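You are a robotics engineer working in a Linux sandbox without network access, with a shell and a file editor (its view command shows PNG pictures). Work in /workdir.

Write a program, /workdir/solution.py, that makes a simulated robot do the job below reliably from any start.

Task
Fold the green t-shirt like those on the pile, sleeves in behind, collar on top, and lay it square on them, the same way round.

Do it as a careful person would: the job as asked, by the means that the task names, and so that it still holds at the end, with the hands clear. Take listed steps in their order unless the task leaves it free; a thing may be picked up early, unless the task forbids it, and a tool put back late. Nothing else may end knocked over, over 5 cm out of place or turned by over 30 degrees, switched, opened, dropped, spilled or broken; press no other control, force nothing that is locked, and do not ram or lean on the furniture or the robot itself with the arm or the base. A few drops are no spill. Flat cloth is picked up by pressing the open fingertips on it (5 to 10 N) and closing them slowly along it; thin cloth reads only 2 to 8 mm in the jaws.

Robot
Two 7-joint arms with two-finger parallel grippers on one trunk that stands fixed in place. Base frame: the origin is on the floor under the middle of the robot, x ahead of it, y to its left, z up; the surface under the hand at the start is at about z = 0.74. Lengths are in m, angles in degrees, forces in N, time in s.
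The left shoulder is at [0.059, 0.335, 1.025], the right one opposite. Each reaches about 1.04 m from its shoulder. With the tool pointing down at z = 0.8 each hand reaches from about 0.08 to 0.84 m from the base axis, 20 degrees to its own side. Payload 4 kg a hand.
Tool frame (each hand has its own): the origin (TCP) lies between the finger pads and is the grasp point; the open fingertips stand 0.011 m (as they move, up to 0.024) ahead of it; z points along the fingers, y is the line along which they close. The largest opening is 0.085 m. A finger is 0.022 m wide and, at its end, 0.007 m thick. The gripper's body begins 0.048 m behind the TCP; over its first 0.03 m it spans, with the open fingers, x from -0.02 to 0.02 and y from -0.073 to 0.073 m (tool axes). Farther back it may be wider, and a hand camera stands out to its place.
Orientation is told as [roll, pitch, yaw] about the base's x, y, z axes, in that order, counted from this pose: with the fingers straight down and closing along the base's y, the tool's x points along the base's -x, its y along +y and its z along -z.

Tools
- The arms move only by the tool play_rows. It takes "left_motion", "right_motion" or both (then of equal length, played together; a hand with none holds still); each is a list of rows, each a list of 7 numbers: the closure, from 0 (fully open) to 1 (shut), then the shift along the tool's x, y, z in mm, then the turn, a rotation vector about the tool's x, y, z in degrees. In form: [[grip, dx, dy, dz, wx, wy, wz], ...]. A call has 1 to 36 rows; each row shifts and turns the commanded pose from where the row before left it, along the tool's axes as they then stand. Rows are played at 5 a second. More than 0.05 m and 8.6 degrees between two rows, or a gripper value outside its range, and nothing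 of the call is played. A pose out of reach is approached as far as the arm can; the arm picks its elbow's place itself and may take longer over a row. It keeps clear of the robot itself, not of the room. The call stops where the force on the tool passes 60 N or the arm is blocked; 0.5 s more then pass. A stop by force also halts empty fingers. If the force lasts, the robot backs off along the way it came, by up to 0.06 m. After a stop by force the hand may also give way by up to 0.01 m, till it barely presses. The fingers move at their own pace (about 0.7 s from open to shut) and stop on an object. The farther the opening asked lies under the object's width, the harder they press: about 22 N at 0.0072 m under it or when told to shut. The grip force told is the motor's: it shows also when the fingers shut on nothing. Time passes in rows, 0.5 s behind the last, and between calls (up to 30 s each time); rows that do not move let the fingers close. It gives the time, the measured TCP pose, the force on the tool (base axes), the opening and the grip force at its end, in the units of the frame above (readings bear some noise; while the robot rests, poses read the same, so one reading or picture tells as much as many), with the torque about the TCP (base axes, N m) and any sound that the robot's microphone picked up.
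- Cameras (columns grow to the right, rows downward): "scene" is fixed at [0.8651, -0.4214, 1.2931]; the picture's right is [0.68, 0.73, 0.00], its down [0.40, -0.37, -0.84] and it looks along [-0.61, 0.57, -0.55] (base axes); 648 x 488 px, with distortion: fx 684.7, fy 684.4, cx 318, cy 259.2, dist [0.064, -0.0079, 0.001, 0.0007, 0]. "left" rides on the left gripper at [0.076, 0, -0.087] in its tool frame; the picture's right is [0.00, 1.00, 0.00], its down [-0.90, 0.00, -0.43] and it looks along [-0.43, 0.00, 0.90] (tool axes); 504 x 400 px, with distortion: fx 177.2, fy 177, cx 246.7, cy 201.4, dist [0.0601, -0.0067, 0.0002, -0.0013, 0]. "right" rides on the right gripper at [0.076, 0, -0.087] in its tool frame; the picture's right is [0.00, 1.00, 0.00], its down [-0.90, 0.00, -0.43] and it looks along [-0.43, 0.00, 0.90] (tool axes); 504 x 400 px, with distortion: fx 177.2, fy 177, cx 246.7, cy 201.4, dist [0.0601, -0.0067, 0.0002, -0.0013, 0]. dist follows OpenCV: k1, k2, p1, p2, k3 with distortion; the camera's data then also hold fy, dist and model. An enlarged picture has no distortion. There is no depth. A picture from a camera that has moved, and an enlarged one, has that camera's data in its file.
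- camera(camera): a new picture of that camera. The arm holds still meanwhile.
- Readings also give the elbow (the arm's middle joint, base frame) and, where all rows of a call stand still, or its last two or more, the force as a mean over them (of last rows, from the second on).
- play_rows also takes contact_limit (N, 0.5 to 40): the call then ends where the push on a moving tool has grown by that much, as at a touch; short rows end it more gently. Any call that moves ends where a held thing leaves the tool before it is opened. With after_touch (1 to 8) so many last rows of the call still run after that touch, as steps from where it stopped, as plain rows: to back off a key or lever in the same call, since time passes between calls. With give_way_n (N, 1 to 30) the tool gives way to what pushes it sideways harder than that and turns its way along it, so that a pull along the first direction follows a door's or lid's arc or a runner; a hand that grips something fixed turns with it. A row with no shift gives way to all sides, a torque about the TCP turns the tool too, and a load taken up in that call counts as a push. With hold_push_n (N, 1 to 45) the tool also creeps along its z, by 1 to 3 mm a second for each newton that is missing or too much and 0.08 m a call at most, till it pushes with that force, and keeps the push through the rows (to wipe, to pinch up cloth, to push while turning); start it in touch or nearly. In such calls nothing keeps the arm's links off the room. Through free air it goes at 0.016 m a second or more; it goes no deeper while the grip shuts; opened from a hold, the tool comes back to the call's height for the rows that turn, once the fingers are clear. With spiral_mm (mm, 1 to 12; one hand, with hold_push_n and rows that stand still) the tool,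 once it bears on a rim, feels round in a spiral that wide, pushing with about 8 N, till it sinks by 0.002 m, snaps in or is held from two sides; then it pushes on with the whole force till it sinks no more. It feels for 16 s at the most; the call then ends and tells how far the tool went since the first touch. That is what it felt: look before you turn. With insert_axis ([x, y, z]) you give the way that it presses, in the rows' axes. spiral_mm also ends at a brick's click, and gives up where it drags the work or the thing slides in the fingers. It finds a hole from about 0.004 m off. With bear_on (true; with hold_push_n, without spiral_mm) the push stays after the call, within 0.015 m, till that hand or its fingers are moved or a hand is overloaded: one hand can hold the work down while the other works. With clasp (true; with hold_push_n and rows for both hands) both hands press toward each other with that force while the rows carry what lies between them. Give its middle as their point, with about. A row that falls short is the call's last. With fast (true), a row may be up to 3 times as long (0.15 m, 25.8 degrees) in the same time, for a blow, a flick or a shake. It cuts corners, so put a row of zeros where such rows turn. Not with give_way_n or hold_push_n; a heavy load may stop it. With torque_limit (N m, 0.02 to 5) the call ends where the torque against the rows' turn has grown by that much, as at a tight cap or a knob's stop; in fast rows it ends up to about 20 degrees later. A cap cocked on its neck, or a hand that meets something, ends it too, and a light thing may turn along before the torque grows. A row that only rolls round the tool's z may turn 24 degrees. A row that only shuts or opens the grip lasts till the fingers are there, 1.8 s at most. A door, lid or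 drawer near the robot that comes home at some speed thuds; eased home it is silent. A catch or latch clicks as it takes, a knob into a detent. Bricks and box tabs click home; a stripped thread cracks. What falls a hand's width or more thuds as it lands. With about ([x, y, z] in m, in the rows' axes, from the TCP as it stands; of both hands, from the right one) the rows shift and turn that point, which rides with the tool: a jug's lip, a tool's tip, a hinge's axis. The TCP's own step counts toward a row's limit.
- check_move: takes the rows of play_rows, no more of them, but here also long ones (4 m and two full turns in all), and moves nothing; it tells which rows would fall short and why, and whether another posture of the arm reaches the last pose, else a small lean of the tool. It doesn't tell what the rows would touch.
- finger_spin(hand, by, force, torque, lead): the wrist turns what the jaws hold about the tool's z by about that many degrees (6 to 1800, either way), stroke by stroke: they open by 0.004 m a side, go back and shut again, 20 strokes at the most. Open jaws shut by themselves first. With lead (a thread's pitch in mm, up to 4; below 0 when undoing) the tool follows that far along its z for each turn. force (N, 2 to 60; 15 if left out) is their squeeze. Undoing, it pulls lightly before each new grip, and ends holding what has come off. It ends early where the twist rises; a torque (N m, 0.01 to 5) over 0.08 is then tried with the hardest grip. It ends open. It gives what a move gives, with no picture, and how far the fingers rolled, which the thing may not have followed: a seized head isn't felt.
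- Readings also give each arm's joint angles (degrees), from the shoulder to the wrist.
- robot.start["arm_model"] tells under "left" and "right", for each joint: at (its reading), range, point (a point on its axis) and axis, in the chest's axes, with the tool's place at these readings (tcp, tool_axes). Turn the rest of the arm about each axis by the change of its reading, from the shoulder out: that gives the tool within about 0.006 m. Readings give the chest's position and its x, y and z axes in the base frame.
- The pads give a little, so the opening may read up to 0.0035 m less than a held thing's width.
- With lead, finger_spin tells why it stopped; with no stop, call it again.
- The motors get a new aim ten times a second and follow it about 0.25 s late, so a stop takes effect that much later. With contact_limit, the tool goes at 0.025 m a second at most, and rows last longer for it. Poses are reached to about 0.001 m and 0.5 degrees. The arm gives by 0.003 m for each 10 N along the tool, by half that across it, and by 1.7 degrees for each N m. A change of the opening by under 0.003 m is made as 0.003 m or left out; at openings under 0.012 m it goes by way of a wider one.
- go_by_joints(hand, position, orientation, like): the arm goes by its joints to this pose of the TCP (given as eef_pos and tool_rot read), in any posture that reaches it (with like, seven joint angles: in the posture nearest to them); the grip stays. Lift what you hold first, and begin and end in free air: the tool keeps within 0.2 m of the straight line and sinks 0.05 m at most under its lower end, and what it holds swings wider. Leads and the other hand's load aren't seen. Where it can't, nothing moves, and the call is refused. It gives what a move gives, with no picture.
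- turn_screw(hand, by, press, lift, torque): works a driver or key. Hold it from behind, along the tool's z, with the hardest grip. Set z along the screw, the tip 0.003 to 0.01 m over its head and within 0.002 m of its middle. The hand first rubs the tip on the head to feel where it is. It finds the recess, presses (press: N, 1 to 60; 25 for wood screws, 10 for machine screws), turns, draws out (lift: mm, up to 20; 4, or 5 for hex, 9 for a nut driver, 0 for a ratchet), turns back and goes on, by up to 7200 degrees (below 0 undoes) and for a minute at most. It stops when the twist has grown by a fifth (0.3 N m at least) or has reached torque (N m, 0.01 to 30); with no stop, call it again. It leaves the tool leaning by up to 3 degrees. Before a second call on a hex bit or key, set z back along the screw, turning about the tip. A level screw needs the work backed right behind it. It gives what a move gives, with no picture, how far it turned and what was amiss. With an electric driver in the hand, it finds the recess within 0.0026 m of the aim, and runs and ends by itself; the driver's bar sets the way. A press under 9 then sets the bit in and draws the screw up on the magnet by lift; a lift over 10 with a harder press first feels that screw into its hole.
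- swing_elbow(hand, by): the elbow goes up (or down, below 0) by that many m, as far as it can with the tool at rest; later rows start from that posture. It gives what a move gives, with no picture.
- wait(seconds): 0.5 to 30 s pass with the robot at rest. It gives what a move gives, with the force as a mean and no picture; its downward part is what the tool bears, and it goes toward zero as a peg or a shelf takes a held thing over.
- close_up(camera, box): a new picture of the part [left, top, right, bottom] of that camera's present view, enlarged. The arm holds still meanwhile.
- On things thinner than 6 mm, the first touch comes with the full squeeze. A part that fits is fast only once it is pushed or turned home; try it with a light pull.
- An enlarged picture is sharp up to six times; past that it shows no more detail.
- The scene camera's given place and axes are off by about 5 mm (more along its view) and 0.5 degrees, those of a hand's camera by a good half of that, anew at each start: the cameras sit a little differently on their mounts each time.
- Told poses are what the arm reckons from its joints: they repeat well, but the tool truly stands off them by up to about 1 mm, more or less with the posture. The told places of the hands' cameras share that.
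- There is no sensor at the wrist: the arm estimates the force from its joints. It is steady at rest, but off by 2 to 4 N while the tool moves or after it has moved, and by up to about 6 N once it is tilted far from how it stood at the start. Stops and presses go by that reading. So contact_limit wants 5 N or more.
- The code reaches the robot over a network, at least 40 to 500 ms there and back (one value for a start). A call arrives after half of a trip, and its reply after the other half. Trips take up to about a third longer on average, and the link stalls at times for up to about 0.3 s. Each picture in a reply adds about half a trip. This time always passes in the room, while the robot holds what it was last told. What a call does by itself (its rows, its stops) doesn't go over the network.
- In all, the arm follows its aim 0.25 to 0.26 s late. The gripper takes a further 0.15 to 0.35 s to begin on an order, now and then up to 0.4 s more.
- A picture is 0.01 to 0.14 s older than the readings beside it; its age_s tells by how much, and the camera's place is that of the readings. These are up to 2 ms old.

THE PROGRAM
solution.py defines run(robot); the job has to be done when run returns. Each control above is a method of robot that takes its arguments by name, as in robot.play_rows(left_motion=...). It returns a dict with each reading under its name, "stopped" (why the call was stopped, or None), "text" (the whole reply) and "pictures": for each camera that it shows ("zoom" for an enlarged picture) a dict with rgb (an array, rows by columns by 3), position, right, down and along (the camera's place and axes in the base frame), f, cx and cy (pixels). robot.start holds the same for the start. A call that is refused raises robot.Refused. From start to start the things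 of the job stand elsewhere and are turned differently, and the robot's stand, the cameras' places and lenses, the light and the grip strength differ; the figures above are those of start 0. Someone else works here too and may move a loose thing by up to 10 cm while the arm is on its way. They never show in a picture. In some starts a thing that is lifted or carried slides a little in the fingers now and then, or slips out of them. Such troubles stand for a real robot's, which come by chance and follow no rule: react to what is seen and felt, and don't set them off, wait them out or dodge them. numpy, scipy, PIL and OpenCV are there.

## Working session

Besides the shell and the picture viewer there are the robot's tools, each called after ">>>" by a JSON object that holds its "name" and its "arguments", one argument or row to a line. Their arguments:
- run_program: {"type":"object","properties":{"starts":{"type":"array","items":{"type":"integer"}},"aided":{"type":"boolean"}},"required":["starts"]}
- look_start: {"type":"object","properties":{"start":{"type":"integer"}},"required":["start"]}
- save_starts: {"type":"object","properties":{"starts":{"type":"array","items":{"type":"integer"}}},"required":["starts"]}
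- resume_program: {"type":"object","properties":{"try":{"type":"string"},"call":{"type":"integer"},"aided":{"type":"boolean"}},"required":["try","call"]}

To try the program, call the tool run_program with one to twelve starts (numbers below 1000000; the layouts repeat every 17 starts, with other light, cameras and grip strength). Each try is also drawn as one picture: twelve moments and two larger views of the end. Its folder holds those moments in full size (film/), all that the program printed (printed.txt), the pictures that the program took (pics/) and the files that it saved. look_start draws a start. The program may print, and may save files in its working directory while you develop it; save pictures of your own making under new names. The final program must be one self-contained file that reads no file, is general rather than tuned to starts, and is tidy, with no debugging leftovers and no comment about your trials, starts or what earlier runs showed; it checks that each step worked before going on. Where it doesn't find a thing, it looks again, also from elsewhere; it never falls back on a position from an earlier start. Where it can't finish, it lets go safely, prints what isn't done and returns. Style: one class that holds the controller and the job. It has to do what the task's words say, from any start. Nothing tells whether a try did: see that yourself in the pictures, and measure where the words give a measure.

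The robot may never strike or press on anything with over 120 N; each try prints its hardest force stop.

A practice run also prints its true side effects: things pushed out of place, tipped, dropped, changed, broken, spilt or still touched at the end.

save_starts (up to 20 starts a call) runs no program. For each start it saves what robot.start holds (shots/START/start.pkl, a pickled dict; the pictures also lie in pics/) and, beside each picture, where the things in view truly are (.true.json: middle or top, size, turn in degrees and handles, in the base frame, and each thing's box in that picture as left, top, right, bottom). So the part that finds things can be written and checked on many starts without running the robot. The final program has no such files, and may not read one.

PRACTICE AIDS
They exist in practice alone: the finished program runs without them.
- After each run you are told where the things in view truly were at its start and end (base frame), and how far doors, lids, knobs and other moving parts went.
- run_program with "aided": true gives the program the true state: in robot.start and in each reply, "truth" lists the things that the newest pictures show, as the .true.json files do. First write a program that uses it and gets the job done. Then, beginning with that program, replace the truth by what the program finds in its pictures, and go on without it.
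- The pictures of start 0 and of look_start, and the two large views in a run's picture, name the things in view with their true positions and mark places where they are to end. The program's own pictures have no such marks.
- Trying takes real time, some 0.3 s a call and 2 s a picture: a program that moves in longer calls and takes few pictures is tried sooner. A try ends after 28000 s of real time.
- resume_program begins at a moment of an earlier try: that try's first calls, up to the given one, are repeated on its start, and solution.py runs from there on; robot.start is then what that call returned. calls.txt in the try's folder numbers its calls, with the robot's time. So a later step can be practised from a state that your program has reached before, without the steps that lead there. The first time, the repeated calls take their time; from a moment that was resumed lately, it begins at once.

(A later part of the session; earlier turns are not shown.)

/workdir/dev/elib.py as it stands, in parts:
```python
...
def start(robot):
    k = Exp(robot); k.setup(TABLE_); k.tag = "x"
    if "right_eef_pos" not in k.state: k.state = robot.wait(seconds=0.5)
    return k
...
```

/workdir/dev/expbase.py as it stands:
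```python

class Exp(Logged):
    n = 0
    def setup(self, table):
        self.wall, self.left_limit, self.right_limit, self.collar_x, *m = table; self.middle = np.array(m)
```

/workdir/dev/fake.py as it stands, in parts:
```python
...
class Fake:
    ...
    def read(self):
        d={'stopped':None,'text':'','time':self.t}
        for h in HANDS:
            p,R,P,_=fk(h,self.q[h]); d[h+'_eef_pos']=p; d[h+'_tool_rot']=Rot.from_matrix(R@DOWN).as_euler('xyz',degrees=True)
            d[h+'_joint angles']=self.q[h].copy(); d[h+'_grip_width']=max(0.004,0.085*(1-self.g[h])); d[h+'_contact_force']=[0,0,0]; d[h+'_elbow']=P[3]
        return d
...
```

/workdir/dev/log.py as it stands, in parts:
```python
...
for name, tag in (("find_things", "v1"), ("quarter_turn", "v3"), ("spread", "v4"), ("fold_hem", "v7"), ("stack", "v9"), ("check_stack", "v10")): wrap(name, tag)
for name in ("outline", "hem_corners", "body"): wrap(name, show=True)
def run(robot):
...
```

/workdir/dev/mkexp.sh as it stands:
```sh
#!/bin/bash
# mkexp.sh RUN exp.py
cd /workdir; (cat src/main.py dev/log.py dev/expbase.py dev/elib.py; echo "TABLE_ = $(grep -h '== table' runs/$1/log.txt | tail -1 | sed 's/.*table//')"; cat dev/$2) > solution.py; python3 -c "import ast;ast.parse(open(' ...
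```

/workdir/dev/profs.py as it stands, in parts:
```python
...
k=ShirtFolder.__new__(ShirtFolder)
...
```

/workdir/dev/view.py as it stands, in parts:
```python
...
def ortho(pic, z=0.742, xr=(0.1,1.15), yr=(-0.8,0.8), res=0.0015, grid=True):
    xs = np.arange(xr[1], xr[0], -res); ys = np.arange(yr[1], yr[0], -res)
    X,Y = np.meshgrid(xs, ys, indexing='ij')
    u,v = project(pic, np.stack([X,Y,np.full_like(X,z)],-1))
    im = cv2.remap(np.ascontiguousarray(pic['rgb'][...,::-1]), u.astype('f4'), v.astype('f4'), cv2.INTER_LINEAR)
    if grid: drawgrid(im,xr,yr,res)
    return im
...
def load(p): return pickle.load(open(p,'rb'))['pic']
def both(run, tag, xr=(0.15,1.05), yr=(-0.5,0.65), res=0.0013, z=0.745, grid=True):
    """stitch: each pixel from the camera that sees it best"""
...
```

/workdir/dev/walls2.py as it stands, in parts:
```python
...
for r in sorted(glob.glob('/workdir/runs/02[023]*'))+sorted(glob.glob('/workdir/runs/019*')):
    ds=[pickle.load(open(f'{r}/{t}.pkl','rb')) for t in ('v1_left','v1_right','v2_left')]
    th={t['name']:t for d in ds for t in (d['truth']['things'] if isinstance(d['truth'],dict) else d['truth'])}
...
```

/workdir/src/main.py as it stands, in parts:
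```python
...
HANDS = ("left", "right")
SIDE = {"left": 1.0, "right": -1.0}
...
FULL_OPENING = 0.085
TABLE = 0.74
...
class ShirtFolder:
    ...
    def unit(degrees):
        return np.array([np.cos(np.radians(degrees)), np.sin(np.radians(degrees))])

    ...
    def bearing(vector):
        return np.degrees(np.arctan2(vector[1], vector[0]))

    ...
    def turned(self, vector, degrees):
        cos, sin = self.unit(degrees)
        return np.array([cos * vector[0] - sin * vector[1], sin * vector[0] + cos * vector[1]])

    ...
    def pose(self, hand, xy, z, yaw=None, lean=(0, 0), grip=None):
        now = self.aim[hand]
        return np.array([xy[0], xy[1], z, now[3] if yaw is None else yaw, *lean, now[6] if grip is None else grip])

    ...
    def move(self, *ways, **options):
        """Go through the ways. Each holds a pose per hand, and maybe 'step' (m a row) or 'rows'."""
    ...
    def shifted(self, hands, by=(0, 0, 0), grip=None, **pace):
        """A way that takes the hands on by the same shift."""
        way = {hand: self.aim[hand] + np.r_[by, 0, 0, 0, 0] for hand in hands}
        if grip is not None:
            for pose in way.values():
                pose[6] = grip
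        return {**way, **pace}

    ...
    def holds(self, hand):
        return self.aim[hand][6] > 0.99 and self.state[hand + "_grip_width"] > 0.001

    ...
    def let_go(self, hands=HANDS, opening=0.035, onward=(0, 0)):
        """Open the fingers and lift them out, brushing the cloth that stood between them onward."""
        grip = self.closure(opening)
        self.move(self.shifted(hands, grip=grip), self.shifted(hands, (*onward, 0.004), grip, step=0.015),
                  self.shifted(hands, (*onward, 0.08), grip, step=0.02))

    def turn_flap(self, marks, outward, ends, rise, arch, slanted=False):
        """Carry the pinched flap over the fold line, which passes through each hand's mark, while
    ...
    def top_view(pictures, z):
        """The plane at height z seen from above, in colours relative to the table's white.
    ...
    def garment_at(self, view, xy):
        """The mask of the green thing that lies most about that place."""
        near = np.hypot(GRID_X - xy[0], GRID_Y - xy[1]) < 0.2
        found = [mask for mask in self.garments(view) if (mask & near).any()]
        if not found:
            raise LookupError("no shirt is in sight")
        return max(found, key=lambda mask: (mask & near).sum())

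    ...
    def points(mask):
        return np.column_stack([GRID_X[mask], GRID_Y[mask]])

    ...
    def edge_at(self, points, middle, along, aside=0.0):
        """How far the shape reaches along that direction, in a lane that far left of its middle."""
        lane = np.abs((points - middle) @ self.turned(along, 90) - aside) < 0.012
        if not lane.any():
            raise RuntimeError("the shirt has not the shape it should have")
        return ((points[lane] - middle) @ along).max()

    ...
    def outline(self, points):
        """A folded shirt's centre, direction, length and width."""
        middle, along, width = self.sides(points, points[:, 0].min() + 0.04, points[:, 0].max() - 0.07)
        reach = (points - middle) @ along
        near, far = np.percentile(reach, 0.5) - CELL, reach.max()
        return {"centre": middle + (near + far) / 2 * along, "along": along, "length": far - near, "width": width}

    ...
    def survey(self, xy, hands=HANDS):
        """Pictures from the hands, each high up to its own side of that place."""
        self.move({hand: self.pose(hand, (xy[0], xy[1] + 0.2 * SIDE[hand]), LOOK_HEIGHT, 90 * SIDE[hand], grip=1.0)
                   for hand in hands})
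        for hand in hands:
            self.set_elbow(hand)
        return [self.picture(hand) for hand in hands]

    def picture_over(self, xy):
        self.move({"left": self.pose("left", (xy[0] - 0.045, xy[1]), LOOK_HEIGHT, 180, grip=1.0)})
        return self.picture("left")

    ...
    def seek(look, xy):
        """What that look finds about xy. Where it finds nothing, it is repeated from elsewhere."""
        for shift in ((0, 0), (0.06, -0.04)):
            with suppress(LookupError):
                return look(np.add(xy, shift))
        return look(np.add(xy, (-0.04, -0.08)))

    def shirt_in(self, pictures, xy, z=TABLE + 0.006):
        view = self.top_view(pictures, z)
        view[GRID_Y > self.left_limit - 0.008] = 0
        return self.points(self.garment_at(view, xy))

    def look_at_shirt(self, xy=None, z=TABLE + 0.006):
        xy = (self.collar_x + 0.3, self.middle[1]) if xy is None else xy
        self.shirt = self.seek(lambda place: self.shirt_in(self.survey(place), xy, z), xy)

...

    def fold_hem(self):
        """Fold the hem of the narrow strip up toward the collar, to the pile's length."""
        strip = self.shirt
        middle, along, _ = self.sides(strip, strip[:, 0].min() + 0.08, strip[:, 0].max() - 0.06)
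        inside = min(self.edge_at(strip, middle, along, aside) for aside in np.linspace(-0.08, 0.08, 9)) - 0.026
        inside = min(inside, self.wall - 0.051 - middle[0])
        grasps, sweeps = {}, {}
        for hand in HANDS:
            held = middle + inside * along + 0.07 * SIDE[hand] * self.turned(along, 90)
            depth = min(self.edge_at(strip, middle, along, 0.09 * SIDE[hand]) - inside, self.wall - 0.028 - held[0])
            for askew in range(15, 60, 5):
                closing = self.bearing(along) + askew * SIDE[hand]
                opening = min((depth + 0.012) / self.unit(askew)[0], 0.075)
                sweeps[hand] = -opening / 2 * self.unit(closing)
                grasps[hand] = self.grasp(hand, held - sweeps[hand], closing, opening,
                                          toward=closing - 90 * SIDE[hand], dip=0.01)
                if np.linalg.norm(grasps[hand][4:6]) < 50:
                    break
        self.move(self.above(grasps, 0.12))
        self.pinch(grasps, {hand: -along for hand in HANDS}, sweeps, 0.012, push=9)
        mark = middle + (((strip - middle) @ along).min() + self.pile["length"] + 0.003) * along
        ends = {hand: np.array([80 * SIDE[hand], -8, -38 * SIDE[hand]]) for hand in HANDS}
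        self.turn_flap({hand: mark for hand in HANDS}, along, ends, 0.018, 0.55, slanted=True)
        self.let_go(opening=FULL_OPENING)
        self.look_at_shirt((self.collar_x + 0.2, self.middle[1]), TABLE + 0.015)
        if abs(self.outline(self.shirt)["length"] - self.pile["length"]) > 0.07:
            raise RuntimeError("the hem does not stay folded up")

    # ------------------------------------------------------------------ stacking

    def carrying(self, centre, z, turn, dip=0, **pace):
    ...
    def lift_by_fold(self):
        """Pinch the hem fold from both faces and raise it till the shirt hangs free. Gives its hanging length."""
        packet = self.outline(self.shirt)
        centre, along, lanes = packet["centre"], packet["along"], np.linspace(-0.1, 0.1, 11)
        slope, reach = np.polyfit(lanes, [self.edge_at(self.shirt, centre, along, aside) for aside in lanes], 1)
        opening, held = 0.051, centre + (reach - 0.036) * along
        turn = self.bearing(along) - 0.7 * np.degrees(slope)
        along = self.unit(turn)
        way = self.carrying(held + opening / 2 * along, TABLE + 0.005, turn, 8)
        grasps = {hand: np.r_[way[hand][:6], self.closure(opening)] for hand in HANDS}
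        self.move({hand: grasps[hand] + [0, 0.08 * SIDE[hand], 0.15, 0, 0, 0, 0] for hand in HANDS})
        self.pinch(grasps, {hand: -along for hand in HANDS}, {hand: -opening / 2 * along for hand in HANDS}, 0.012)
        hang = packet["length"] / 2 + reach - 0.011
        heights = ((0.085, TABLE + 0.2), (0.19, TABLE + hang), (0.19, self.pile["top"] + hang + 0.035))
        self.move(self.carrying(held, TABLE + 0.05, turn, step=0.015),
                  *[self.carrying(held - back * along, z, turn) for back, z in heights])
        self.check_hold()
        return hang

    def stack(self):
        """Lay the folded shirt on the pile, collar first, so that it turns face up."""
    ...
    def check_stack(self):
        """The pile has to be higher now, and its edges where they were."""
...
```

```bash
cd /workdir && cat dev/heapc.py; cat dev/view.py | head -50; python3 dev/heapc.py 043
```

```text
import sys,re,glob,os; sys.path[:0]=['/workdir/dev','/workdir/src']
from view import *
ims=[]
for r in [os.path.basename(r) for a in sys.argv[1:] for r in sorted(glob.glob(f'/workdir/runs/{a}*'))]:
    L=open(f'/workdir/runs/{r}/log.txt').read().split('\n')
    idx=[i for i,l in enumerate(L) if l.startswith('spread')][0]
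    pi=[i for i,l in enumerate(L) if l.startswith('pinch') and i>idx][:2]
    off=[l for l in L if l.startswith('snap')][3].split('| neck')[1].split('l')[1].split('z')[0]
    tr=pickle.load(open(f'/workdir/runs/{r}/v3_left.pkl','rb'))['truth']; tr=tr['things'] if isinstance(tr,dict) else tr
    t=next(t for t in tr if t['name']=='green t-shirt'); col=[]; s=''
    for j,cl in ((2,145),(1,15)):
        g=np.array(re.search(r'\[([^\]]*)\]',L[pi[0]+j]).group(1).split(),float); w=re.search(r'w(\S+)',L[pi[1]+j]).group(1)
        res=.0006; xr=(g[0]-.07,g[0]+.07); yr=(g[1]-.09,g[1]+.066)
        im=both(r,'v3',xr=xr,yr=yr,res=res,z=.748,grid=False); px=lambda p:(int((yr[1]-p[1])/res),int((xr[1]-p[0])/res))
        u=np.array([np.cos(np.radians(cl)),np.sin(np.radians(cl))]); n=np.array([-u[1],u[0]])
        for sg in (1,-1): cv2.line(im,px(g[:2]+sg*u*.0225+n*.011),px(g[:2]+sg*u*.0225-n*.011),(255,0,0),2)
        c=min(t['own_corners'][:2],key=lambda c:np.hypot(c[0]-g[0],c[1]-g[1])); cv2.circle(im,px(c),3,(0,0,255),-1)
        cv2.putText(im,f'w{w} off{off}',(5,225),0,.55,(0,0,255),1,cv2.LINE_AA); col.append(im[:232,:259]); s+=' c%+3d%+3d w%s'%(*(1000*(np.array(c[:2])-g[:2])),w)
    print(r,off,s); ims.append(np.vstack(col))
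while len(ims)%6: ims.append(ims[0]*0)
cv2.imwrite('/workdir/pics/z.png',np.vstack([np.hstack(ims[i:i+6]) for i in range(0,len(ims),6)]))
import numpy as np, cv2, pickle, sys
def project(pic, P):
    d = np.asarray(P, float) - pic['position']
    z = d @ pic['along']; x = d @ pic['right'] / z; y = d @ pic['down'] / z
    ok = z > 0.01
    if 'dist' in pic:
        k1,k2,p1,p2,k3 = pic['dist']; r2 = x*x+y*y
        ok = ok & (r2 < 3.6)
        s = 1+k1*r2+k2*r2*r2+k3*r2**3
        x, y = x*s+2*p1*x*y+p2*(r2+2*x*x), y*s+p1*(r2+2*y*y)+2*p2*x*y
    u = pic['f']*x+pic['cx']; v = pic.get('fy',pic['f'])*y+pic['cy']
    return np.where(ok,u,-1), np.where(ok,v,-1)
def ortho(pic, z=0.742, xr=(0.1,1.15), yr=(-0.8,0.8), res=0.0015, grid=True):
    xs = np.arange(xr[1], xr[0], -res); ys = np.arange(yr[1], yr[0], -res)
    X,Y = np.meshgrid(xs, ys, indexing='ij')
    u,v = project(pic, np.stack([X,Y,np.full_like(X,z)],-1))
    im = cv2.remap(np.ascontiguousarray(pic['rgb'][...,::-1]), u.astype('f4'), v.astype('f4'), cv2.INTER_LINEAR)
    if grid: drawgrid(im,xr,yr,res)
    return im
def drawgrid(im,xr,yr,res):
    o=im.copy()
    for x in np.arange(np.ceil(xr[0]*10),xr[1]*10):
        r=int(round((xr[1]-x/10)/res)); cv2.line(o,(0,r),(im.shape[1],r),(0,255,255),1); cv2.putText(im,'%.1f'%(x/10),(2,r-2),0,.4,(0,255,255),1)
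    for y in np.arange(np.ceil(yr[0]*10),yr[1]*10):
        c=int(round((yr[1]-y/10)/res)); cv2.line(o,(c,0),(c,im.shape[0]),(0,255,255),1); cv2.putText(im,'%.1f'%(y/10),(c+2,12),0,.4,(0,255,255),1)
    im[:]=cv2.addWeighted(im,.8,o,.2,0)
def load(p): return pickle.load(open(p,'rb'))['pic']
def both(run, tag, xr=(0.15,1.05), yr=(-0.5,0.65), res=0.0013, z=0.745, grid=True):
    """stitch: each pixel from the camera that sees it best"""
    import os
    xs = np.arange(xr[1], xr[0], -res); ys = np.arange(yr[1], yr[0], -res)
    X,Y = np.meshgrid(xs, ys, indexing='ij'); P=np.stack([X,Y,np.full_like(X,z)],-1)
    best=np.full(X.shape,1e9); out=np.zeros(X.shape+(3,),'u1')
    for c in ('left','right'):
        f=f'/workdir/runs/{run}/{tag}_{c}.pkl'
        if not os.path.exists(f): continue
        pic=load(f); u,v=project(pic,P); im=ortho(pic,z,xr,yr,res,False)
        m=np.percentile(pic['rgb'],97); im=np.clip((im/max(m,50.))**0.8*235,0,255).astype('u1')
        H,W=pic['rgb'].shape[:2]
        cost=np.linalg.norm(P[...,:2]-pic['position'][:2],axis=-1)+10*(v>215+np.abs(u-pic['cx'])*0.55)+100*((u<0)|(u>W-1)|(v<0)|(v>H-1))
        s=cost<best; out[s]=im[s]; best[s]=cost[s]
    if grid: drawgrid(out,xr,yr,res)
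    cv2.putText(out,run.replace('start','')+' '+tag,(30,26),0,.5,(0,0,0),1,cv2.LINE_AA)
    return out
if __name__=='__main__':
    run=sys.argv[1]; tags=sys.argv[2:]
    res=0.0013 if len(tags)==1 else 0.0017 if len(tags)<=4 else 0.0024
    ims=[both(run,t,res=res) for t in tags]; cols=1 if len(ims)==1 else 2 if len(ims)<=4 else 3
    while len(ims)%cols: ims.append(ims[0]*0)
    cv2.imwrite('/workdir/pics/o.png',np.vstack([np.hstack(ims[k:k+cols]) for k in range(0,len(ims),cols)]))
043_start135  +26   c +4 +4 w0.0043 c -6 -2 w0.0036
043_start138   +6   c+18-11 w0.0050 c-28-18 w0.0043
043_start140   +7   c+11-10 w0.0060 c-15-17 w0.0064
043_start143  -16   c+10-10 w0.0051 c-13+11 w0.0029
043_start146   -5   c+13 -1 w0.0052 c-12-16 w0.0048
043_start147   +4   c+19-19 w0.0059 c-17-22 w0.0069
043_start148  +36   c+15-19 w0.0031 c-14-22 w0.0048
043_start149  +60   c+17-10 w0.0029 c-25-18 w0.0043
043_start150  +12   c+22-11 w0.0070 c-17-18 w0.0059
043_start151  -20   c+12 -8 w0.0051 c-23-23 w0.0068
043_start152   -9   c+20 -6 w0.0045 c-13+25 w0.0031
043_start153   -8   c+15 -9 w0.0041 c-31-27 w0.0031
```

View /workdir/pics/z.png

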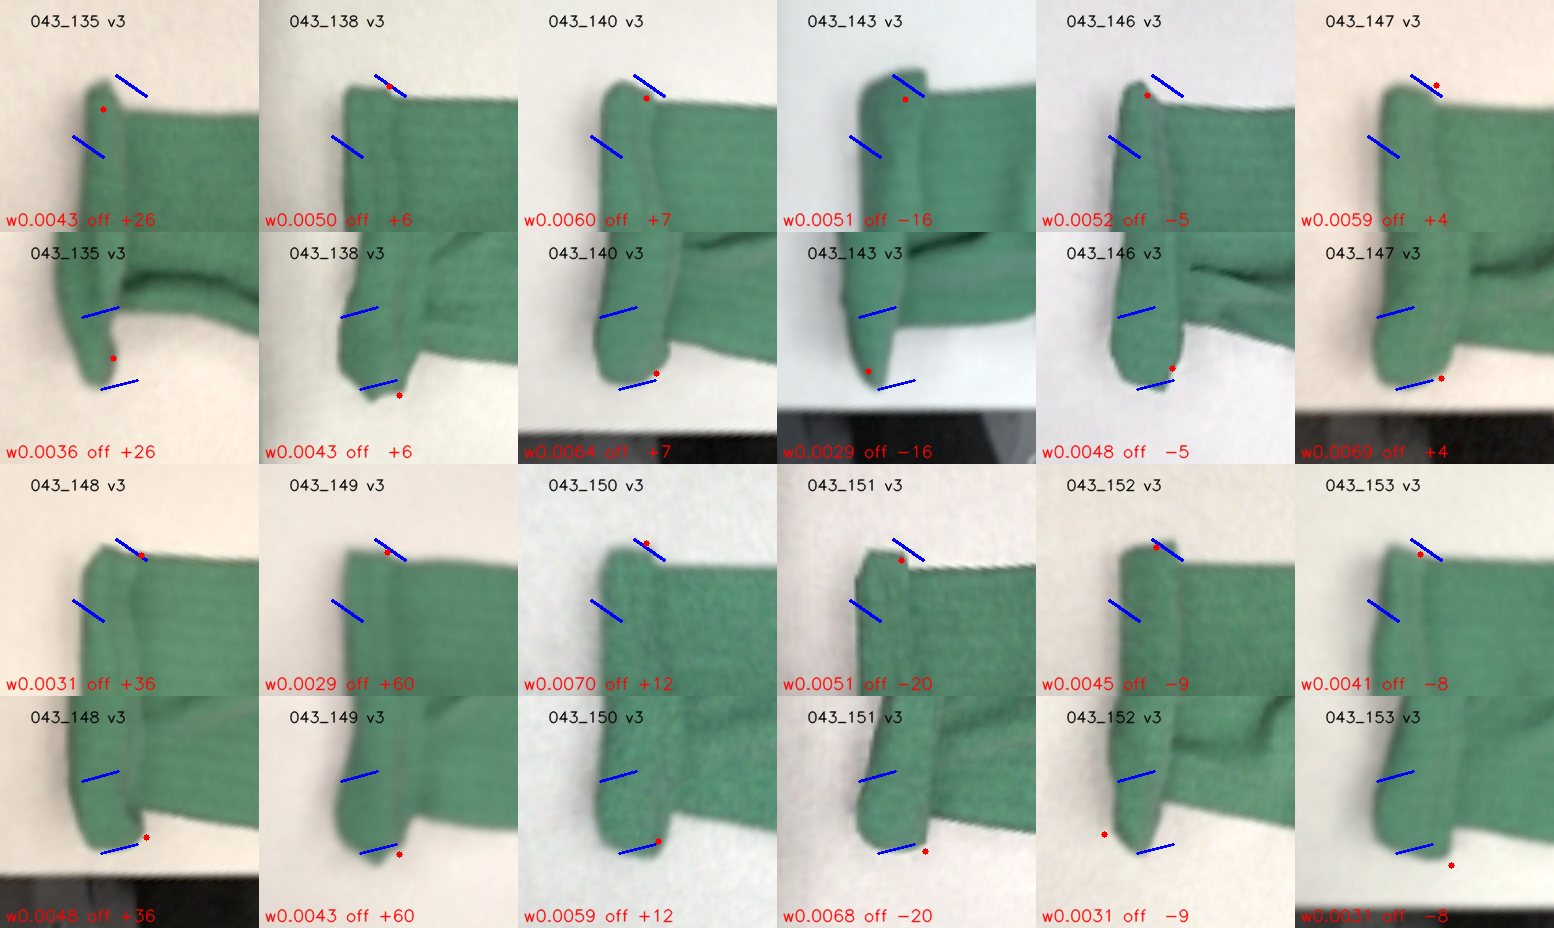

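```bash
cd /workdir && python3 - <<'E'
import pickle,glob
for i,r in enumerate(sorted(glob.glob('runs/043*'))):
    tr=pickle.load(open(r+'/v10_left.pkl','rb'))['truth']; tr=tr['things'] if isinstance(tr,dict) else tr
    for t in tr:
        if 'shirt' in t['name'] and (i==4): print(t)
    t=next(t for t in tr if t['name']=='green t-shirt'); print(r,{k:v for k,v in t.items() if k in('size','top_z','extent','corners')})
E
```

```text
runs/043_start135 {'corners': [[0.239, 0.669, 0.801], [0.253, 0.387, 0.791], [0.574, 0.379, 0.781], [0.568, 0.683, 0.783]], 'top_z': 0.819}
runs/043_start138 {'corners': [[0.227, 0.452, 0.802], [0.231, 0.198, 0.789], [0.552, 0.183, 0.783], [0.527, 0.479, 0.787]], 'top_z': 0.824}
runs/043_start140 {'corners': [[0.302, 0.617, 0.801], [0.295, 0.347, 0.785], [0.607, 0.336, 0.797], [0.606, 0.617, 0.785]], 'top_z': 0.823}
runs/043_start143 {'corners': [[0.362, 0.456, 0.814], [0.345, 0.204, 0.803], [0.68, 0.197, 0.796], [0.671, 0.465, 0.788]], 'top_z': 0.825}
{'name': 'green t-shirt', 'centre': [0.409, 0.527, 0.794], 'corners': [[0.247, 0.652, 0.801], [0.256, 0.395, 0.792], [0.578, 0.392, 0.802], [0.568, 0.668, 0.788]], 'top_z': 0.82, 'own_corners': [[0.519, 0.589, 0.786], [0.552, 0.491, 0.787], [0.442, 0.48, 0.788], [0.482, 0.546, 0.787]], 'lies_open': 0.28, 'neck': [0.586, 0.524, 0.781]}
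{'name': 'folded green t-shirt', 'centre': [0.423, 0.526, 0.769], 'size': [0.286, 0.372, 0.02], 'yaw': -89.0, 'tilt': 0, 'foot_top_z': [0.76, 0.779]}
{'name': 'folded green t-shirt', 'centre': [0.441, 0.531, 0.749], 'size': [0.286, 0.372, 0.02], 'yaw': -91.0, 'tilt': 0, 'foot_top_z': [0.736, 0.762]}
runs/043_start146 {'corners': [[0.247, 0.652, 0.801], [0.256, 0.395, 0.792], [0.578, 0.392, 0.802], [0.568, 0.668, 0.788]], 'top_z': 0.82}
runs/043_start147 {'corners': [[0.341, 0.544, 0.797], [0.35, 0.288, 0.792], [0.662, 0.309, 0.792], [0.653, 0.581, 0.788]], 'top_z': 0.826}
runs/043_start148 {'corners': [[0.349, 0.397, 0.796], [0.647, 0.371, 0.78], [0.651, 0.649, 0.786], [0.345, 0.647, 0.8]], 'top_z': 0.818}
runs/043_start149 {'corners': [[0.242, 0.602, 0.807], [0.251, 0.334, 0.791], [0.57, 0.337, 0.788], [0.574, 0.599, 0.788]], 'top_z': 0.818}
runs/043_start150 {'corners': [[0.249, 0.645, 0.811], [0.26, 0.369, 0.792], [0.576, 0.369, 0.785], [0.548, 0.663, 0.787]], 'top_z': 0.819}
runs/043_start151 {'corners': [[0.251, 0.194, 0.806], [0.563, 0.172, 0.782], [0.578, 0.498, 0.78], [0.276, 0.465, 0.785]], 'top_z': 0.828}
runs/043_start152 {'corners': [[0.249, 0.669, 0.796], [0.24, 0.398, 0.795], [0.561, 0.396, 0.791], [0.544, 0.668, 0.794]], 'top_z': 0.82}
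runs/043_start153 {'corners': [[0.34, 0.295, 0.783], [0.668, 0.278, 0.785], [0.674, 0.544, 0.787], [0.354, 0.551, 0.8]], 'top_z': 0.82}
```

```bash
cd /workdir && cat > dev/fprof.py <<'E'
import sys; sys.path[:0]=['/workdir/src','/workdir/dev']
from profs import *
A=[]; US2=(-.15,-.1,-.05,0,.05,.1,.135)
for r in [r for a in sys.argv[1:] for r in sorted(glob.glob(f'/workdir/runs/{a}*'))]:
    if not os.path.exists(r+'/v10_left.pkl') or '039_start132' in r: continue
    L=open(r+'/log.txt').read().split('\n')
    pile=[ast.literal_eval(l.split('measure_pile')[1].strip()) for l in L if '== measure_pile' in l][-2]
    pc,pa=np.array(pile['centre']),np.array(pile['along'])
    pic=pickle.load(open(r+'/v10_left.pkl','rb'))['pic']
    f=k.points(k.garment_at(k.top_view([pic],pile['top']+.010),pc)); fu=(f-pc)@pa; fv=(f-pc)@k.turned(pa,90)
    row=np.array([[s*(s*fv[abs(fu-u)<.008]).max() for u in US2] for s in (1,-1)])*1000; A.append(row)
    if len(sys.argv)==2: print(r[-12:],row.round().astype(int).tolist(),round(np.ptp(fv)*1000))
A=np.array(A); np.set_printoptions(precision=0,suppress=True)
print(US2); print('L',A[:,0].mean(0),A[:,0].std(0)); print('R',A[:,1].mean(0),A[:,1].std(0)); print('W',(A[:,0]-A[:,1]).mean(0),(A[:,0]-A[:,1]).std(0))
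pic=pickle.load(open(r+'/v9a_left.pkl','rb'))['pic'] if False else pickle.load(open(r+'/v9_left.pkl','rb'))['pic']
f=k.points(k.garment_at(k.top_view([pic],pile['top']-.008),pc)); fu=(f-pc)@pa; fv=(f-pc)@k.turned(pa,90)
print('pile',np.array([[s*(s*fv[abs(fu-u)<.008]).max() for u in US2] for s in (1,-1)])*1000)
E
python3 dev/fprof.py 037 039; python3 dev/fprof.py 043
```

```text
(-0.15, -0.1, -0.05, 0, 0.05, 0.1, 0.135)
L [132. 134. 136. 142. 143. 142. 138.] [2. 2. 6. 7. 8. 8. 8.]
R [-136. -138. -141. -144. -145. -147. -143.] [6. 6. 6. 6. 6. 8. 7.]
W [268. 272. 277. 285. 289. 289. 281.] [6. 6. 8. 9. 9. 8. 9.]
pile [[ 136.  134.  133.  135.  139.  138.  138.]
 [-136. -134. -135. -137. -137. -138. -138.]]
043_start135 [[142, 146, 149, 151, 157, 158, 154], [-142, -146, -153, -157, -160, -158, -154]] 320
043_start138 [[130, 133, 135, 147, 153, 152, 138], [-130, -134, -135, -139, -149, -153, -150]] 308
043_start140 [[133, 138, 142, 149, 150, 149, 145], [-143, -147, -148, -151, -152, -152, -149]] 303
043_start143 [[138, 139, 140, 147, 148, 149, 147], [-129, -132, -138, -141, -142, -141, -139]] 293
043_start146 [[133, 132, 138, 143, 148, 150, 143], [-133, -138, -143, -145, -146, -144, -145]] 296
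043_start147 [[133, 138, 142, 147, 150, 149, 147], [-134, -138, -138, -142, -147, -144, -132]] 299
043_start148 [[131, 133, 132, 137, 140, 134, 133], [-135, -140, -142, -145, -146, -151, -145]] 291
043_start149 [[132, 134, 135, 144, 141, 135, 132], [-142, -144, -145, -146, -149, -147, -144]] 295
043_start150 [[129, 131, 128, 131, 134, 133, 131], [-154, -153, -158, -161, -166, -163, -159]] 304
043_start151 [[136, 148, 155, 163, 169, 170, 168], [-150, -156, -159, -157, -157, -156, -158]] 330
043_start152 [[135, 133, 137, 141, 147, 141, 137], [-141, -147, -151, -153, -157, -161, -151]] 308
043_start153 [[130, 130, 133, 136, 137, 136, 134], [-134, -140, -145, -150, -157, -154, -152]] 296
(-0.15, -0.1, -0.05, 0, 0.05, 0.1, 0.135)
L [134. 136. 139. 145. 148. 146. 142.] [ 4.  6.  7.  8.  9. 11. 10.]
R [-139. -143. -146. -149. -152. -152. -148.] [8. 7. 7. 7. 7. 7. 7.]
W [272. 279. 285. 294. 300. 298. 291.] [ 8. 10. 12. 10. 11. 12. 13.]
pile [[ 139.  138.  135.  138.  139.  140.  140.]
 [-138. -136. -137. -138. -139. -140. -140.]]
```

```bash
cd /workdir && python3 - <<'E'
s=open('src/main.py').read()
old=s[s.index("        mark = middle + (((strip - middle) @ along).min()"):s.index("        if abs(self.outline(self.shirt)[\"length\"] - self.pile")]
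new='''        mark = middle + (((strip - middle) @ along).min() + self.pile["length"] + 0.003) * along
        ends = {hand: np.array([80 * SIDE[hand], -8, -38 * SIDE[hand]]) for hand in HANDS}
        self.turn_flap({"left": mark + 0.008 * along, "right": mark}, along, ends, 0.018, 0.55, slanted=True)
        centre = mark - self.pile["length"] / 2 * along
        self.let_go(["right"], FULL_OPENING)
        self.square_fold(centre, along)
        self.let_go(["left"], FULL_OPENING)
        self.move({"right": self.pose("right", (0.45, centre[1] - 0.35), 1.05)})
        self.shirt = self.seek(lambda xy: self.shirt_in([self.picture_over(xy)], centre, TABLE + 0.015), centre)
'''
s=s.replace(old,new)
new='''    def fold_edge(self, packet, centre, along):
        """How far the hem fold lies from the centre, and by how many degrees it is turned off square."""
        lanes = np.linspace(-0.1, 0.1, 11)
        slope, reach = np.polyfit(lanes, [self.edge_at(packet, centre, along, aside) for aside in lanes], 1)
        return reach, -np.degrees(slope)

    def square_fold(self, centre, along):
        """The right hand looks at the hem fold, while the left draws its side on till the fold is square."""
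        for _ in range(3):
            packet = self.shirt_in(self.survey(centre + (0.08, 0), ["right"]), centre, TABLE + 0.015)
            askew = self.fold_edge(packet, centre, along)[1]
            if askew > -1 or not self.holds("left"):
                return
            pull = max(0.005 * askew, -0.04) * along
            self.move(self.shifted(["left"], (*pull / 2, 0.015), rows=2), self.shifted(["left"], (*pull, 0), rows=2))

    def fold_hem(self):
'''
s=s.replace("    def fold_hem(self):\n",new)
old=s[s.index('        centre, along, lanes = packet["centre"]'):s.index('        along = self.unit(turn)\n')]
new='''        centre, along = packet["centre"], packet["along"]
        reach, askew = self.fold_edge(self.shirt, centre, along)
        opening, held = 0.051, centre + (reach - 0.036) * along
        turn = self.bearing(along) + 0.7 * askew
'''
s=s.replace(old,new)
open('src/main.py','w').write(s)
l=open('dev/log.py').read()
l=l.replace('("outline", "hem_corners", "body")','("outline", "hem_corners", "body", "fold_edge")')
open('dev/log.py','w').write(l)
E
cat > dev/e52.py <<'E'
def run(robot):
    k = start(robot); k.pile = {"length": 0.354, "width": 0.276, "centre": np.array([0.417, 0.537])}
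    k.tag = "v6"; k.look_at_shirt(); k.fold_hem(); k.stack(); k.check_stack()
E
dev/mkexp.sh 043_start135 e52.py
```

```text
(no output)
```

>>> {"name": "resume_program", "arguments": {
  "try": "043_start135",
  "call": 90,
  "aided": true
}}

```text
start 135: the program ran to its end; ended at 276 s after 41 calls; force stops 0; side effects: none; picture: runs/046_start135/film.png
truly, at the start (base frame, m): green t-shirt middle [0.404, 0.101, 0.753], its own corners (two of the hem, then the upper outer ends) [[0.599, -0.124, 0.742], [0.599, 0.296, 0.741], [0.279, 0.355, 0.752], [0.294, -0.132, 0.776]], the middle of its top edge [0.267, 0.111, 0.743], 45% lying open; small martini glass middle [0.567, -0.295, 0.796], turned 90.0 degrees; carafe stopper middle [0.56, -0.368, 0.758], turned 90.0 degrees; small holder middle [0.56, -0.396, 0.746], turned -90.0 degrees; folded green t-shirt middle [0.415, 0.533, 0.769], turned -89.0 degrees; atomiser cap middle [0.56, -0.422, 0.764], turned 90.0 degrees; folded green t-shirt middle [0.432, 0.538, 0.749], turned -92.0 degrees; napkin middle [0.378, -0.395, 0.74], its own corners [[0.245, -0.259, 0.741], [0.241, -0.519, 0.742], [0.504, -0.526, 0.741], [0.508, -0.266, 0.741]], 100% lying open; copper cup middle [0.567, -0.496, 0.761], turned 90.0 degrees
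truly, at the end (base frame, m): green t-shirt middle [0.404, 0.528, 0.793], its own corners (two of the hem, then the upper outer ends) [[0.52, 0.584, 0.79], [0.535, 0.453, 0.789], [0.485, 0.5, 0.788], [0.446, 0.553, 0.793]], the middle of its top edge [0.594, 0.523, 0.781], 31% lying open; small martini glass middle [0.567, -0.295, 0.796], turned 90.0 degrees; napkin middle [0.378, -0.395, 0.74], its own corners [[0.245, -0.259, 0.741], [0.241, -0.519, 0.742], [0.504, -0.526, 0.741], [0.508, -0.266, 0.741]], 100% lying open; small holder middle [0.56, -0.396, 0.746], turned -90.0 degrees; atomiser cap middle [0.56, -0.422, 0.764], turned 90.0 degrees
```

```bash
cd /workdir && grep -A2 "^turn_flap\|^square_fold\|^lift_by_fold" runs/046_start135/log.txt | cut -c1-100 | head -30; grep "== " runs/046_start135/log.txt | grep -v edge\ [+-]; ls runs/046_start135; cat > dev/pk.py <<'E'
"""pk.py RUN..: strip / packet views / final, single pictures"""
import sys; sys.path.insert(0,'/workdir/dev')
from view import *
import glob,os
rows=[]
for r in [r for a in sys.argv[2:] for r in sorted(glob.glob(f'/workdir/runs/{a}*'))]:
    row=[]
    for t in sys.argv[1].split(','):
        f=f'{r}/{t}.pkl'
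        if not os.path.exists(f): row.append(np.zeros((380,310,3),'u1')); continue
        p=load(f); c=p['position'][:2]+ ((-0.031,0) if abs(p['right'][1])>.9 else (-0.08,0.124 if 'right' in t else -0.124))
        im=ortho(p,0.79 if t[:3]=='v10' else 0.755,(c[0]-.25,c[0]+.25),(c[1]-.205,c[1]+.205),.0013,False)[:380,:310]
        im=np.clip((im/np.percentile(im,97))**0.8*235,0,255).astype('u1'); cv2.putText(im,r[-11:]+' '+t,(3,14),0,.45,(0,0,255),1,cv2.LINE_AA); row.append(im)
    rows.append(np.hstack(row))
if len(row)<=2:
    n=5//len(row) ; rows+= [rows[0]*0]*(-len(rows)%n); rows=[np.hstack(rows[i:i+n]) for i in range(0,len(rows),n)]
cv2.imwrite('/workdir/pics/o.png',np.vstack(rows))
E
python3 dev/pk.py v7a_right,v7b_right,v7_right,v7_left,v10_left 046; python3 dev/final.py 046
```

```text
turn_flap t=217.4 real=87  
     L [0.352 0.157 0.772] [ 80  -8 -38] F [0.6, -0.6, 0.6] w0.0017 [-35  51 -42 127 -16  22 118]
     R [0.324 0.042 0.769] [-80  -8  38] F [-1.7, 1.5, -0.9] w0.0048 [ -4  55 -47 124 -17   3  92]
--
square_fold t=223.9 real=142  
     L [0.325 0.16  0.771] [ 80  -8 -38] F [1.5, 0.1, 0.2] w0.0017 [-37  51 -43 132 -18  18 121]
     R [ 0.516 -0.111  1.145] [-90   3   2] F [-1.2, 1.0, 0.9] w0.0000 [ 13  27 -24  51  11 100  57]
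--
square_fold t=226.7 real=162  
     L [0.314 0.16  0.771] [ 80  -8 -38] F [0.2, -0.5, 0.3] w0.0017 [-38  51 -43 134 -18  16 121]
     R [ 0.517 -0.109  1.146] [-90   4   2] F [-0.7, 1.8, -0.5] w0.0000 [ 14  27 -24  51  12 100  57
--
lift_by_fold t=243.8 real=199  
     L [0.597 0.245 0.895] [85 -8  1] F [-1.1, -0.3, -1.5] w0.0516 [ 7 44 -3 65  2 79 85]
     R [ 0.579 -0.084  0.895] [-98  -3  39] F [-2.4, 2.5, -1.9] w0.0509 [-13  46 -31  83 -21  54  85
--
lift_by_fold t=251.5 real=253  
     L [0.38  0.187 1.136] [84  0  0] F [-1.2, -1.0, 0.4] w0.0077 [18  6 -7 80  1 95 71]
     R [0.364 0.018 1.133] [-96   3  38] F [-3.5, 3.2, -1.7] w0.0060 [-15   3 -44  96 -32  63  67]
  == fold_edge [0.168, -5.459]
  == fold_edge [0.16, -2.175]
  == fold_edge [0.156, -0.801]
  == outline {'centre': [0.435, 0.093], 'along': [0.997, -0.071], 'length': 0.335, 'width': 0.283}
  == outline {'centre': [0.418, 0.537], 'along': [1.0, 0.005], 'length': 0.352, 'width': 0.276}
  == measure_pile {'centre': [0.418, 0.537], 'along': [1.0, 0.005], 'length': 0.352, 'width': 0.276, 'top': 0.783}
  == outline {'centre': [0.435, 0.093], 'along': [0.997, -0.071], 'length': 0.335, 'width': 0.283}
  == fold_edge [0.164, -2.102]
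  == outline {'centre': [0.426, 0.533], 'along': [1.0, -0.021], 'length': 0.361, 'width': 0.293}
  == measure_pile {'centre': [0.426, 0.533], 'along': [1.0, -0.021], 'length': 0.361, 'width': 0.293, 'top': 0.815}
calls.txt
film
film.png
log.txt
pics
printed.txt
rel7_left.pkl
rel7_right.pkl
solution.py
v10_left.pkl
v10a_left.pkl
v6_left.pkl
v6_right.pkl
v7_left.pkl
v7_right.pkl
v7a_right.pkl
v7b_right.pkl
v9_left.pkl
v9a_left.pkl
046_start135 L+6 R+20 far+19 near-1 308x373 (280x354)
```

View /workdir/pics/o.png

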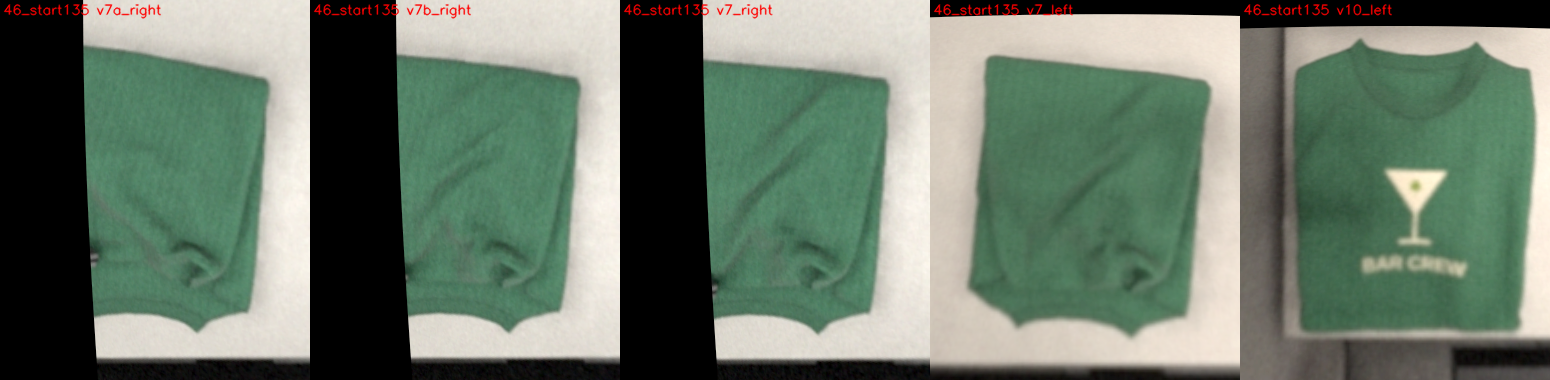

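```bash
cd /workdir && sed -i 's/self.survey(centre + (0.08, 0), \["right"\])/self.survey(centre + (0.08, 0.08), ["right"])/' src/main.py && python3 - <<'E'
import sys; sys.path.insert(0,'/workdir/dev')
from view import *
ims=[both('043_start151',t,xr=(0.22,0.95),yr=(-0.4,0.1),res=0.0011,z=z,grid=False) for t,z in (('v5',.75),('v6',.752),('v7',.758))]
cv2.imwrite('pics/o.png',np.hstack(ims))
E
grep -n "t=2[3-9]" runs/043_start151/log.txt | cut -c1-50; sed -n '96,118p' runs/043_start151/calls.txt | tr '\n' ';'; grep "== measure_pile" runs/043_start151/log.txt
```

```text
22:pinch t=29.5 real=125  
205:let_go t=231.1 real=1624  
208:fold_flap t=233.5 real=1628  
211:survey t=238.0 real=1633  
215:fold_hem t=246.9 real=1643  
218:pinch t=249.3 real=1654  
221:pinch t=252.8 real=1690  
224:turn_flap t=258.7 real=1781  
227:let_go t=260.8 real=1813  
230:survey t=264.6 real=1822  
235:picture_over t=273.2 real=1834  
239:picture_over t=276.0 real=1839  
246:lift_by_fold t=280.7 real=1845  
249:pinch t=282.6 real=1855  
252:pinch t=285.4 real=1908  
255:lift_by_fold t=289.7 real=1978  
258:stack t=296.3 real=2054  
96 242.0 s go_by_joints;97 242.4 s camera;98 242.9 s camera;99 246.9 s play_rows;100 249.3 s play_rows;101 252.8 s play_rows;102 258.7 s play_rows;103 260.8 s play_rows;104 261.2 s camera;105 261.7 s camera;106 264.6 s play_rows;107 266.6 s go_by_joints;108 268.7 s go_by_joints;109 269.1 s camera;110 269.6 s camera;111 273.2 s play_rows;112 273.5 s camera;113 276.0 s play_rows;114 276.3 s camera;115 280.7 s play_rows;116 282.6 s play_rows;117 285.4 s play_rows;118 289.7 s play_rows;  == measure_pile {'centre': [0.419, 0.335], 'along': [1.0, 0.008], 'length': 0.352, 'width': 0.276, 'top': 0.777}
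  == measure_pile {'centre': [0.419, 0.335], 'along': [1.0, 0.009], 'length': 0.353, 'width': 0.276, 'top': 0.777}
  == measure_pile {'centre': [0.43, 0.338], 'along': [0.998, 0.059], 'length': 0.374, 'width': 0.319, 'top': 0.798}
```

View /workdir/pics/o.png

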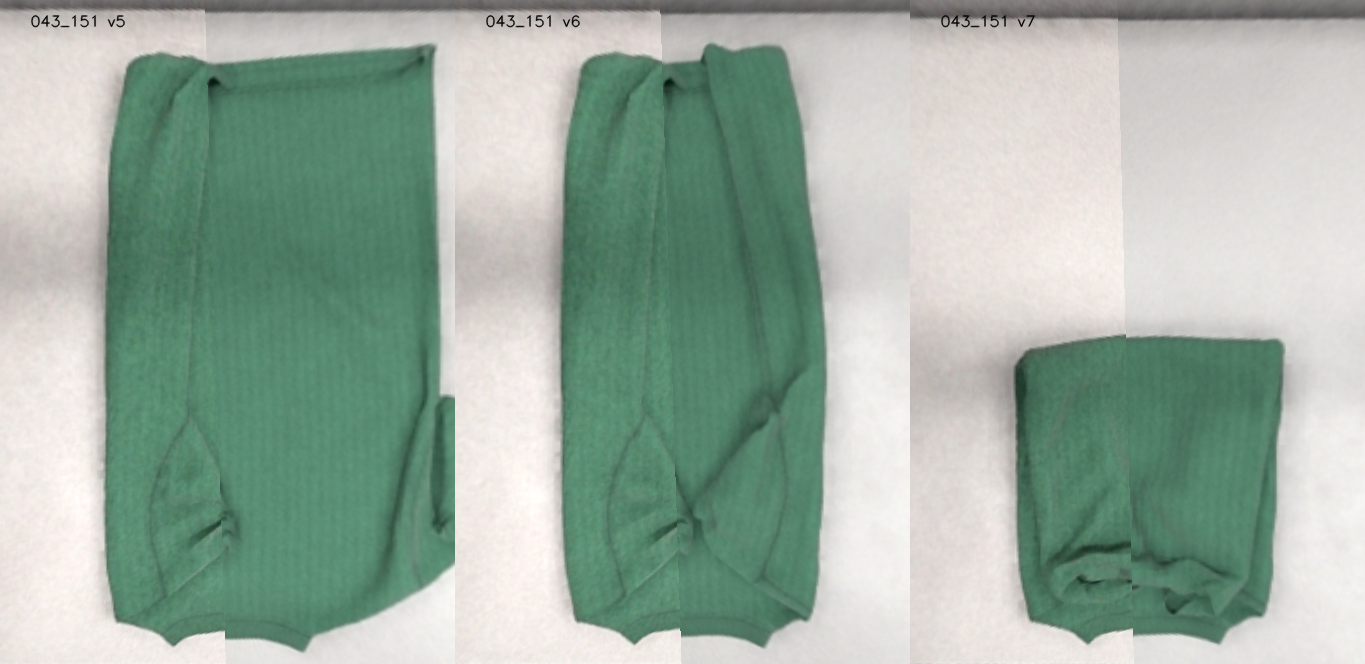

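```bash
cd /workdir && cat > dev/e53.py <<'E'
CARRY_SPAN = 0.195
def run(robot):
    k = start(robot); k.pile = {"length": 0.354, "width": 0.276, "centre": np.array([0.419, 0.335])}
    k.tag = "v7"; centre = np.array([0.41, -0.155])
    k.move({"right": k.pose("right", (0.45, centre[1] - 0.35), 1.05)})
    k.shirt = k.shirt_in([k.picture_over(centre)], centre, TABLE + 0.015)
    k.stack(); k.check_stack()
E
dev/mkexp.sh 043_start151 e53.py
```

```text
(no output)
```

>>> {"name": "resume_program", "arguments": {
  "try": "043_start151",
  "call": 108,
  "aided": true
}}

```text
start 151: the program ran to its end; ended at 324 s after 22 calls; force stops 0; side effects: none; picture: runs/047_start151/film.png
truly, at the start (base frame, m): green t-shirt middle [0.453, -0.142, 0.753], its own corners (two of the hem, then the upper outer ends) [[0.653, -0.363, 0.742], [0.644, 0.058, 0.741], [0.324, 0.111, 0.75], [0.348, -0.376, 0.777]], the middle of its top edge [0.317, -0.133, 0.742], 45% lying open; small martini glass middle [0.567, -0.495, 0.796], turned 90.0 degrees; carafe stopper middle [0.56, -0.568, 0.758], turned 90.0 degrees; folded green t-shirt middle [0.421, 0.33, 0.769], turned -89.0 degrees; small holder middle [0.56, -0.596, 0.746], turned -90.0 degrees; atomiser cap middle [0.56, -0.622, 0.764], turned 90.0 degrees; folded green t-shirt middle [0.439, 0.335, 0.749], turned -92.0 degrees; napkin middle [0.378, -0.595, 0.74], its own corners [[0.245, -0.459, 0.741], [0.241, -0.719, 0.742], [0.504, -0.726, 0.741], [0.508, -0.466, 0.741]], 100% lying open; copper cup middle [0.567, -0.696, 0.761], turned 90.0 degrees
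truly, at the end (base frame, m): green t-shirt middle [0.404, 0.33, 0.793], its own corners (two of the hem, then the upper outer ends) [[0.532, 0.402, 0.781], [0.534, 0.297, 0.794], [0.488, 0.277, 0.81], [0.495, 0.348, 0.797]], the middle of its top edge [0.586, 0.324, 0.781], 29% lying open; folded green t-shirt middle [0.421, 0.33, 0.769], turned -89.0 degrees; folded green t-shirt middle [0.439, 0.335, 0.749], turned -92.0 degrees
```

```bash
cd /workdir; grep -A2 "^lift_by_fold" runs/047_start151/log.txt | cut -c1-100 | tail -3; grep "== " runs/047_start151/log.txt | grep -v edge\ [+-]; python3 dev/pk.py v7_left,v10_left 047; python3 dev/final.py 047; python3 dev/fprof.py 047 | head -1
```

```text
lift_by_fold t=298.1 real=1098  
     L [ 0.348 -0.057  1.119] [91 -1  0] F [-0.6, -1.5, -0.7] w0.0075 [54 24  2 58 -1 98 37]
     R [ 0.348 -0.251  1.121] [-90  -1  38] F [-1.0, 1.7, -4.1] w0.0068 [-46   2 -23  99 -34  95 114
  == outline {'centre': [0.419, 0.335], 'along': [1.0, 0.009], 'length': 0.352, 'width': 0.276}
  == measure_pile {'centre': [0.419, 0.335], 'along': [1.0, 0.009], 'length': 0.352, 'width': 0.276, 'top': 0.776}
  == outline {'centre': [0.413, -0.152], 'along': [1.0, -0.012], 'length': 0.327, 'width': 0.276}
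  == fold_edge [0.161, 1.499]
  == outline {'centre': [0.417, 0.335], 'along': [0.999, 0.039], 'length': 0.35, 'width': 0.294}
  == measure_pile {'centre': [0.417, 0.335], 'along': [0.999, 0.039], 'length': 0.35, 'width': 0.294, 'top': 0.804}
047_start151 L+10 R+13 far-1 near+2 300x352 (276x352)
047_start151 [[144, 146, 146, 149, 153, 148, 142], [-150, -152, -153, -149, -151, -142, -136]] 305
```

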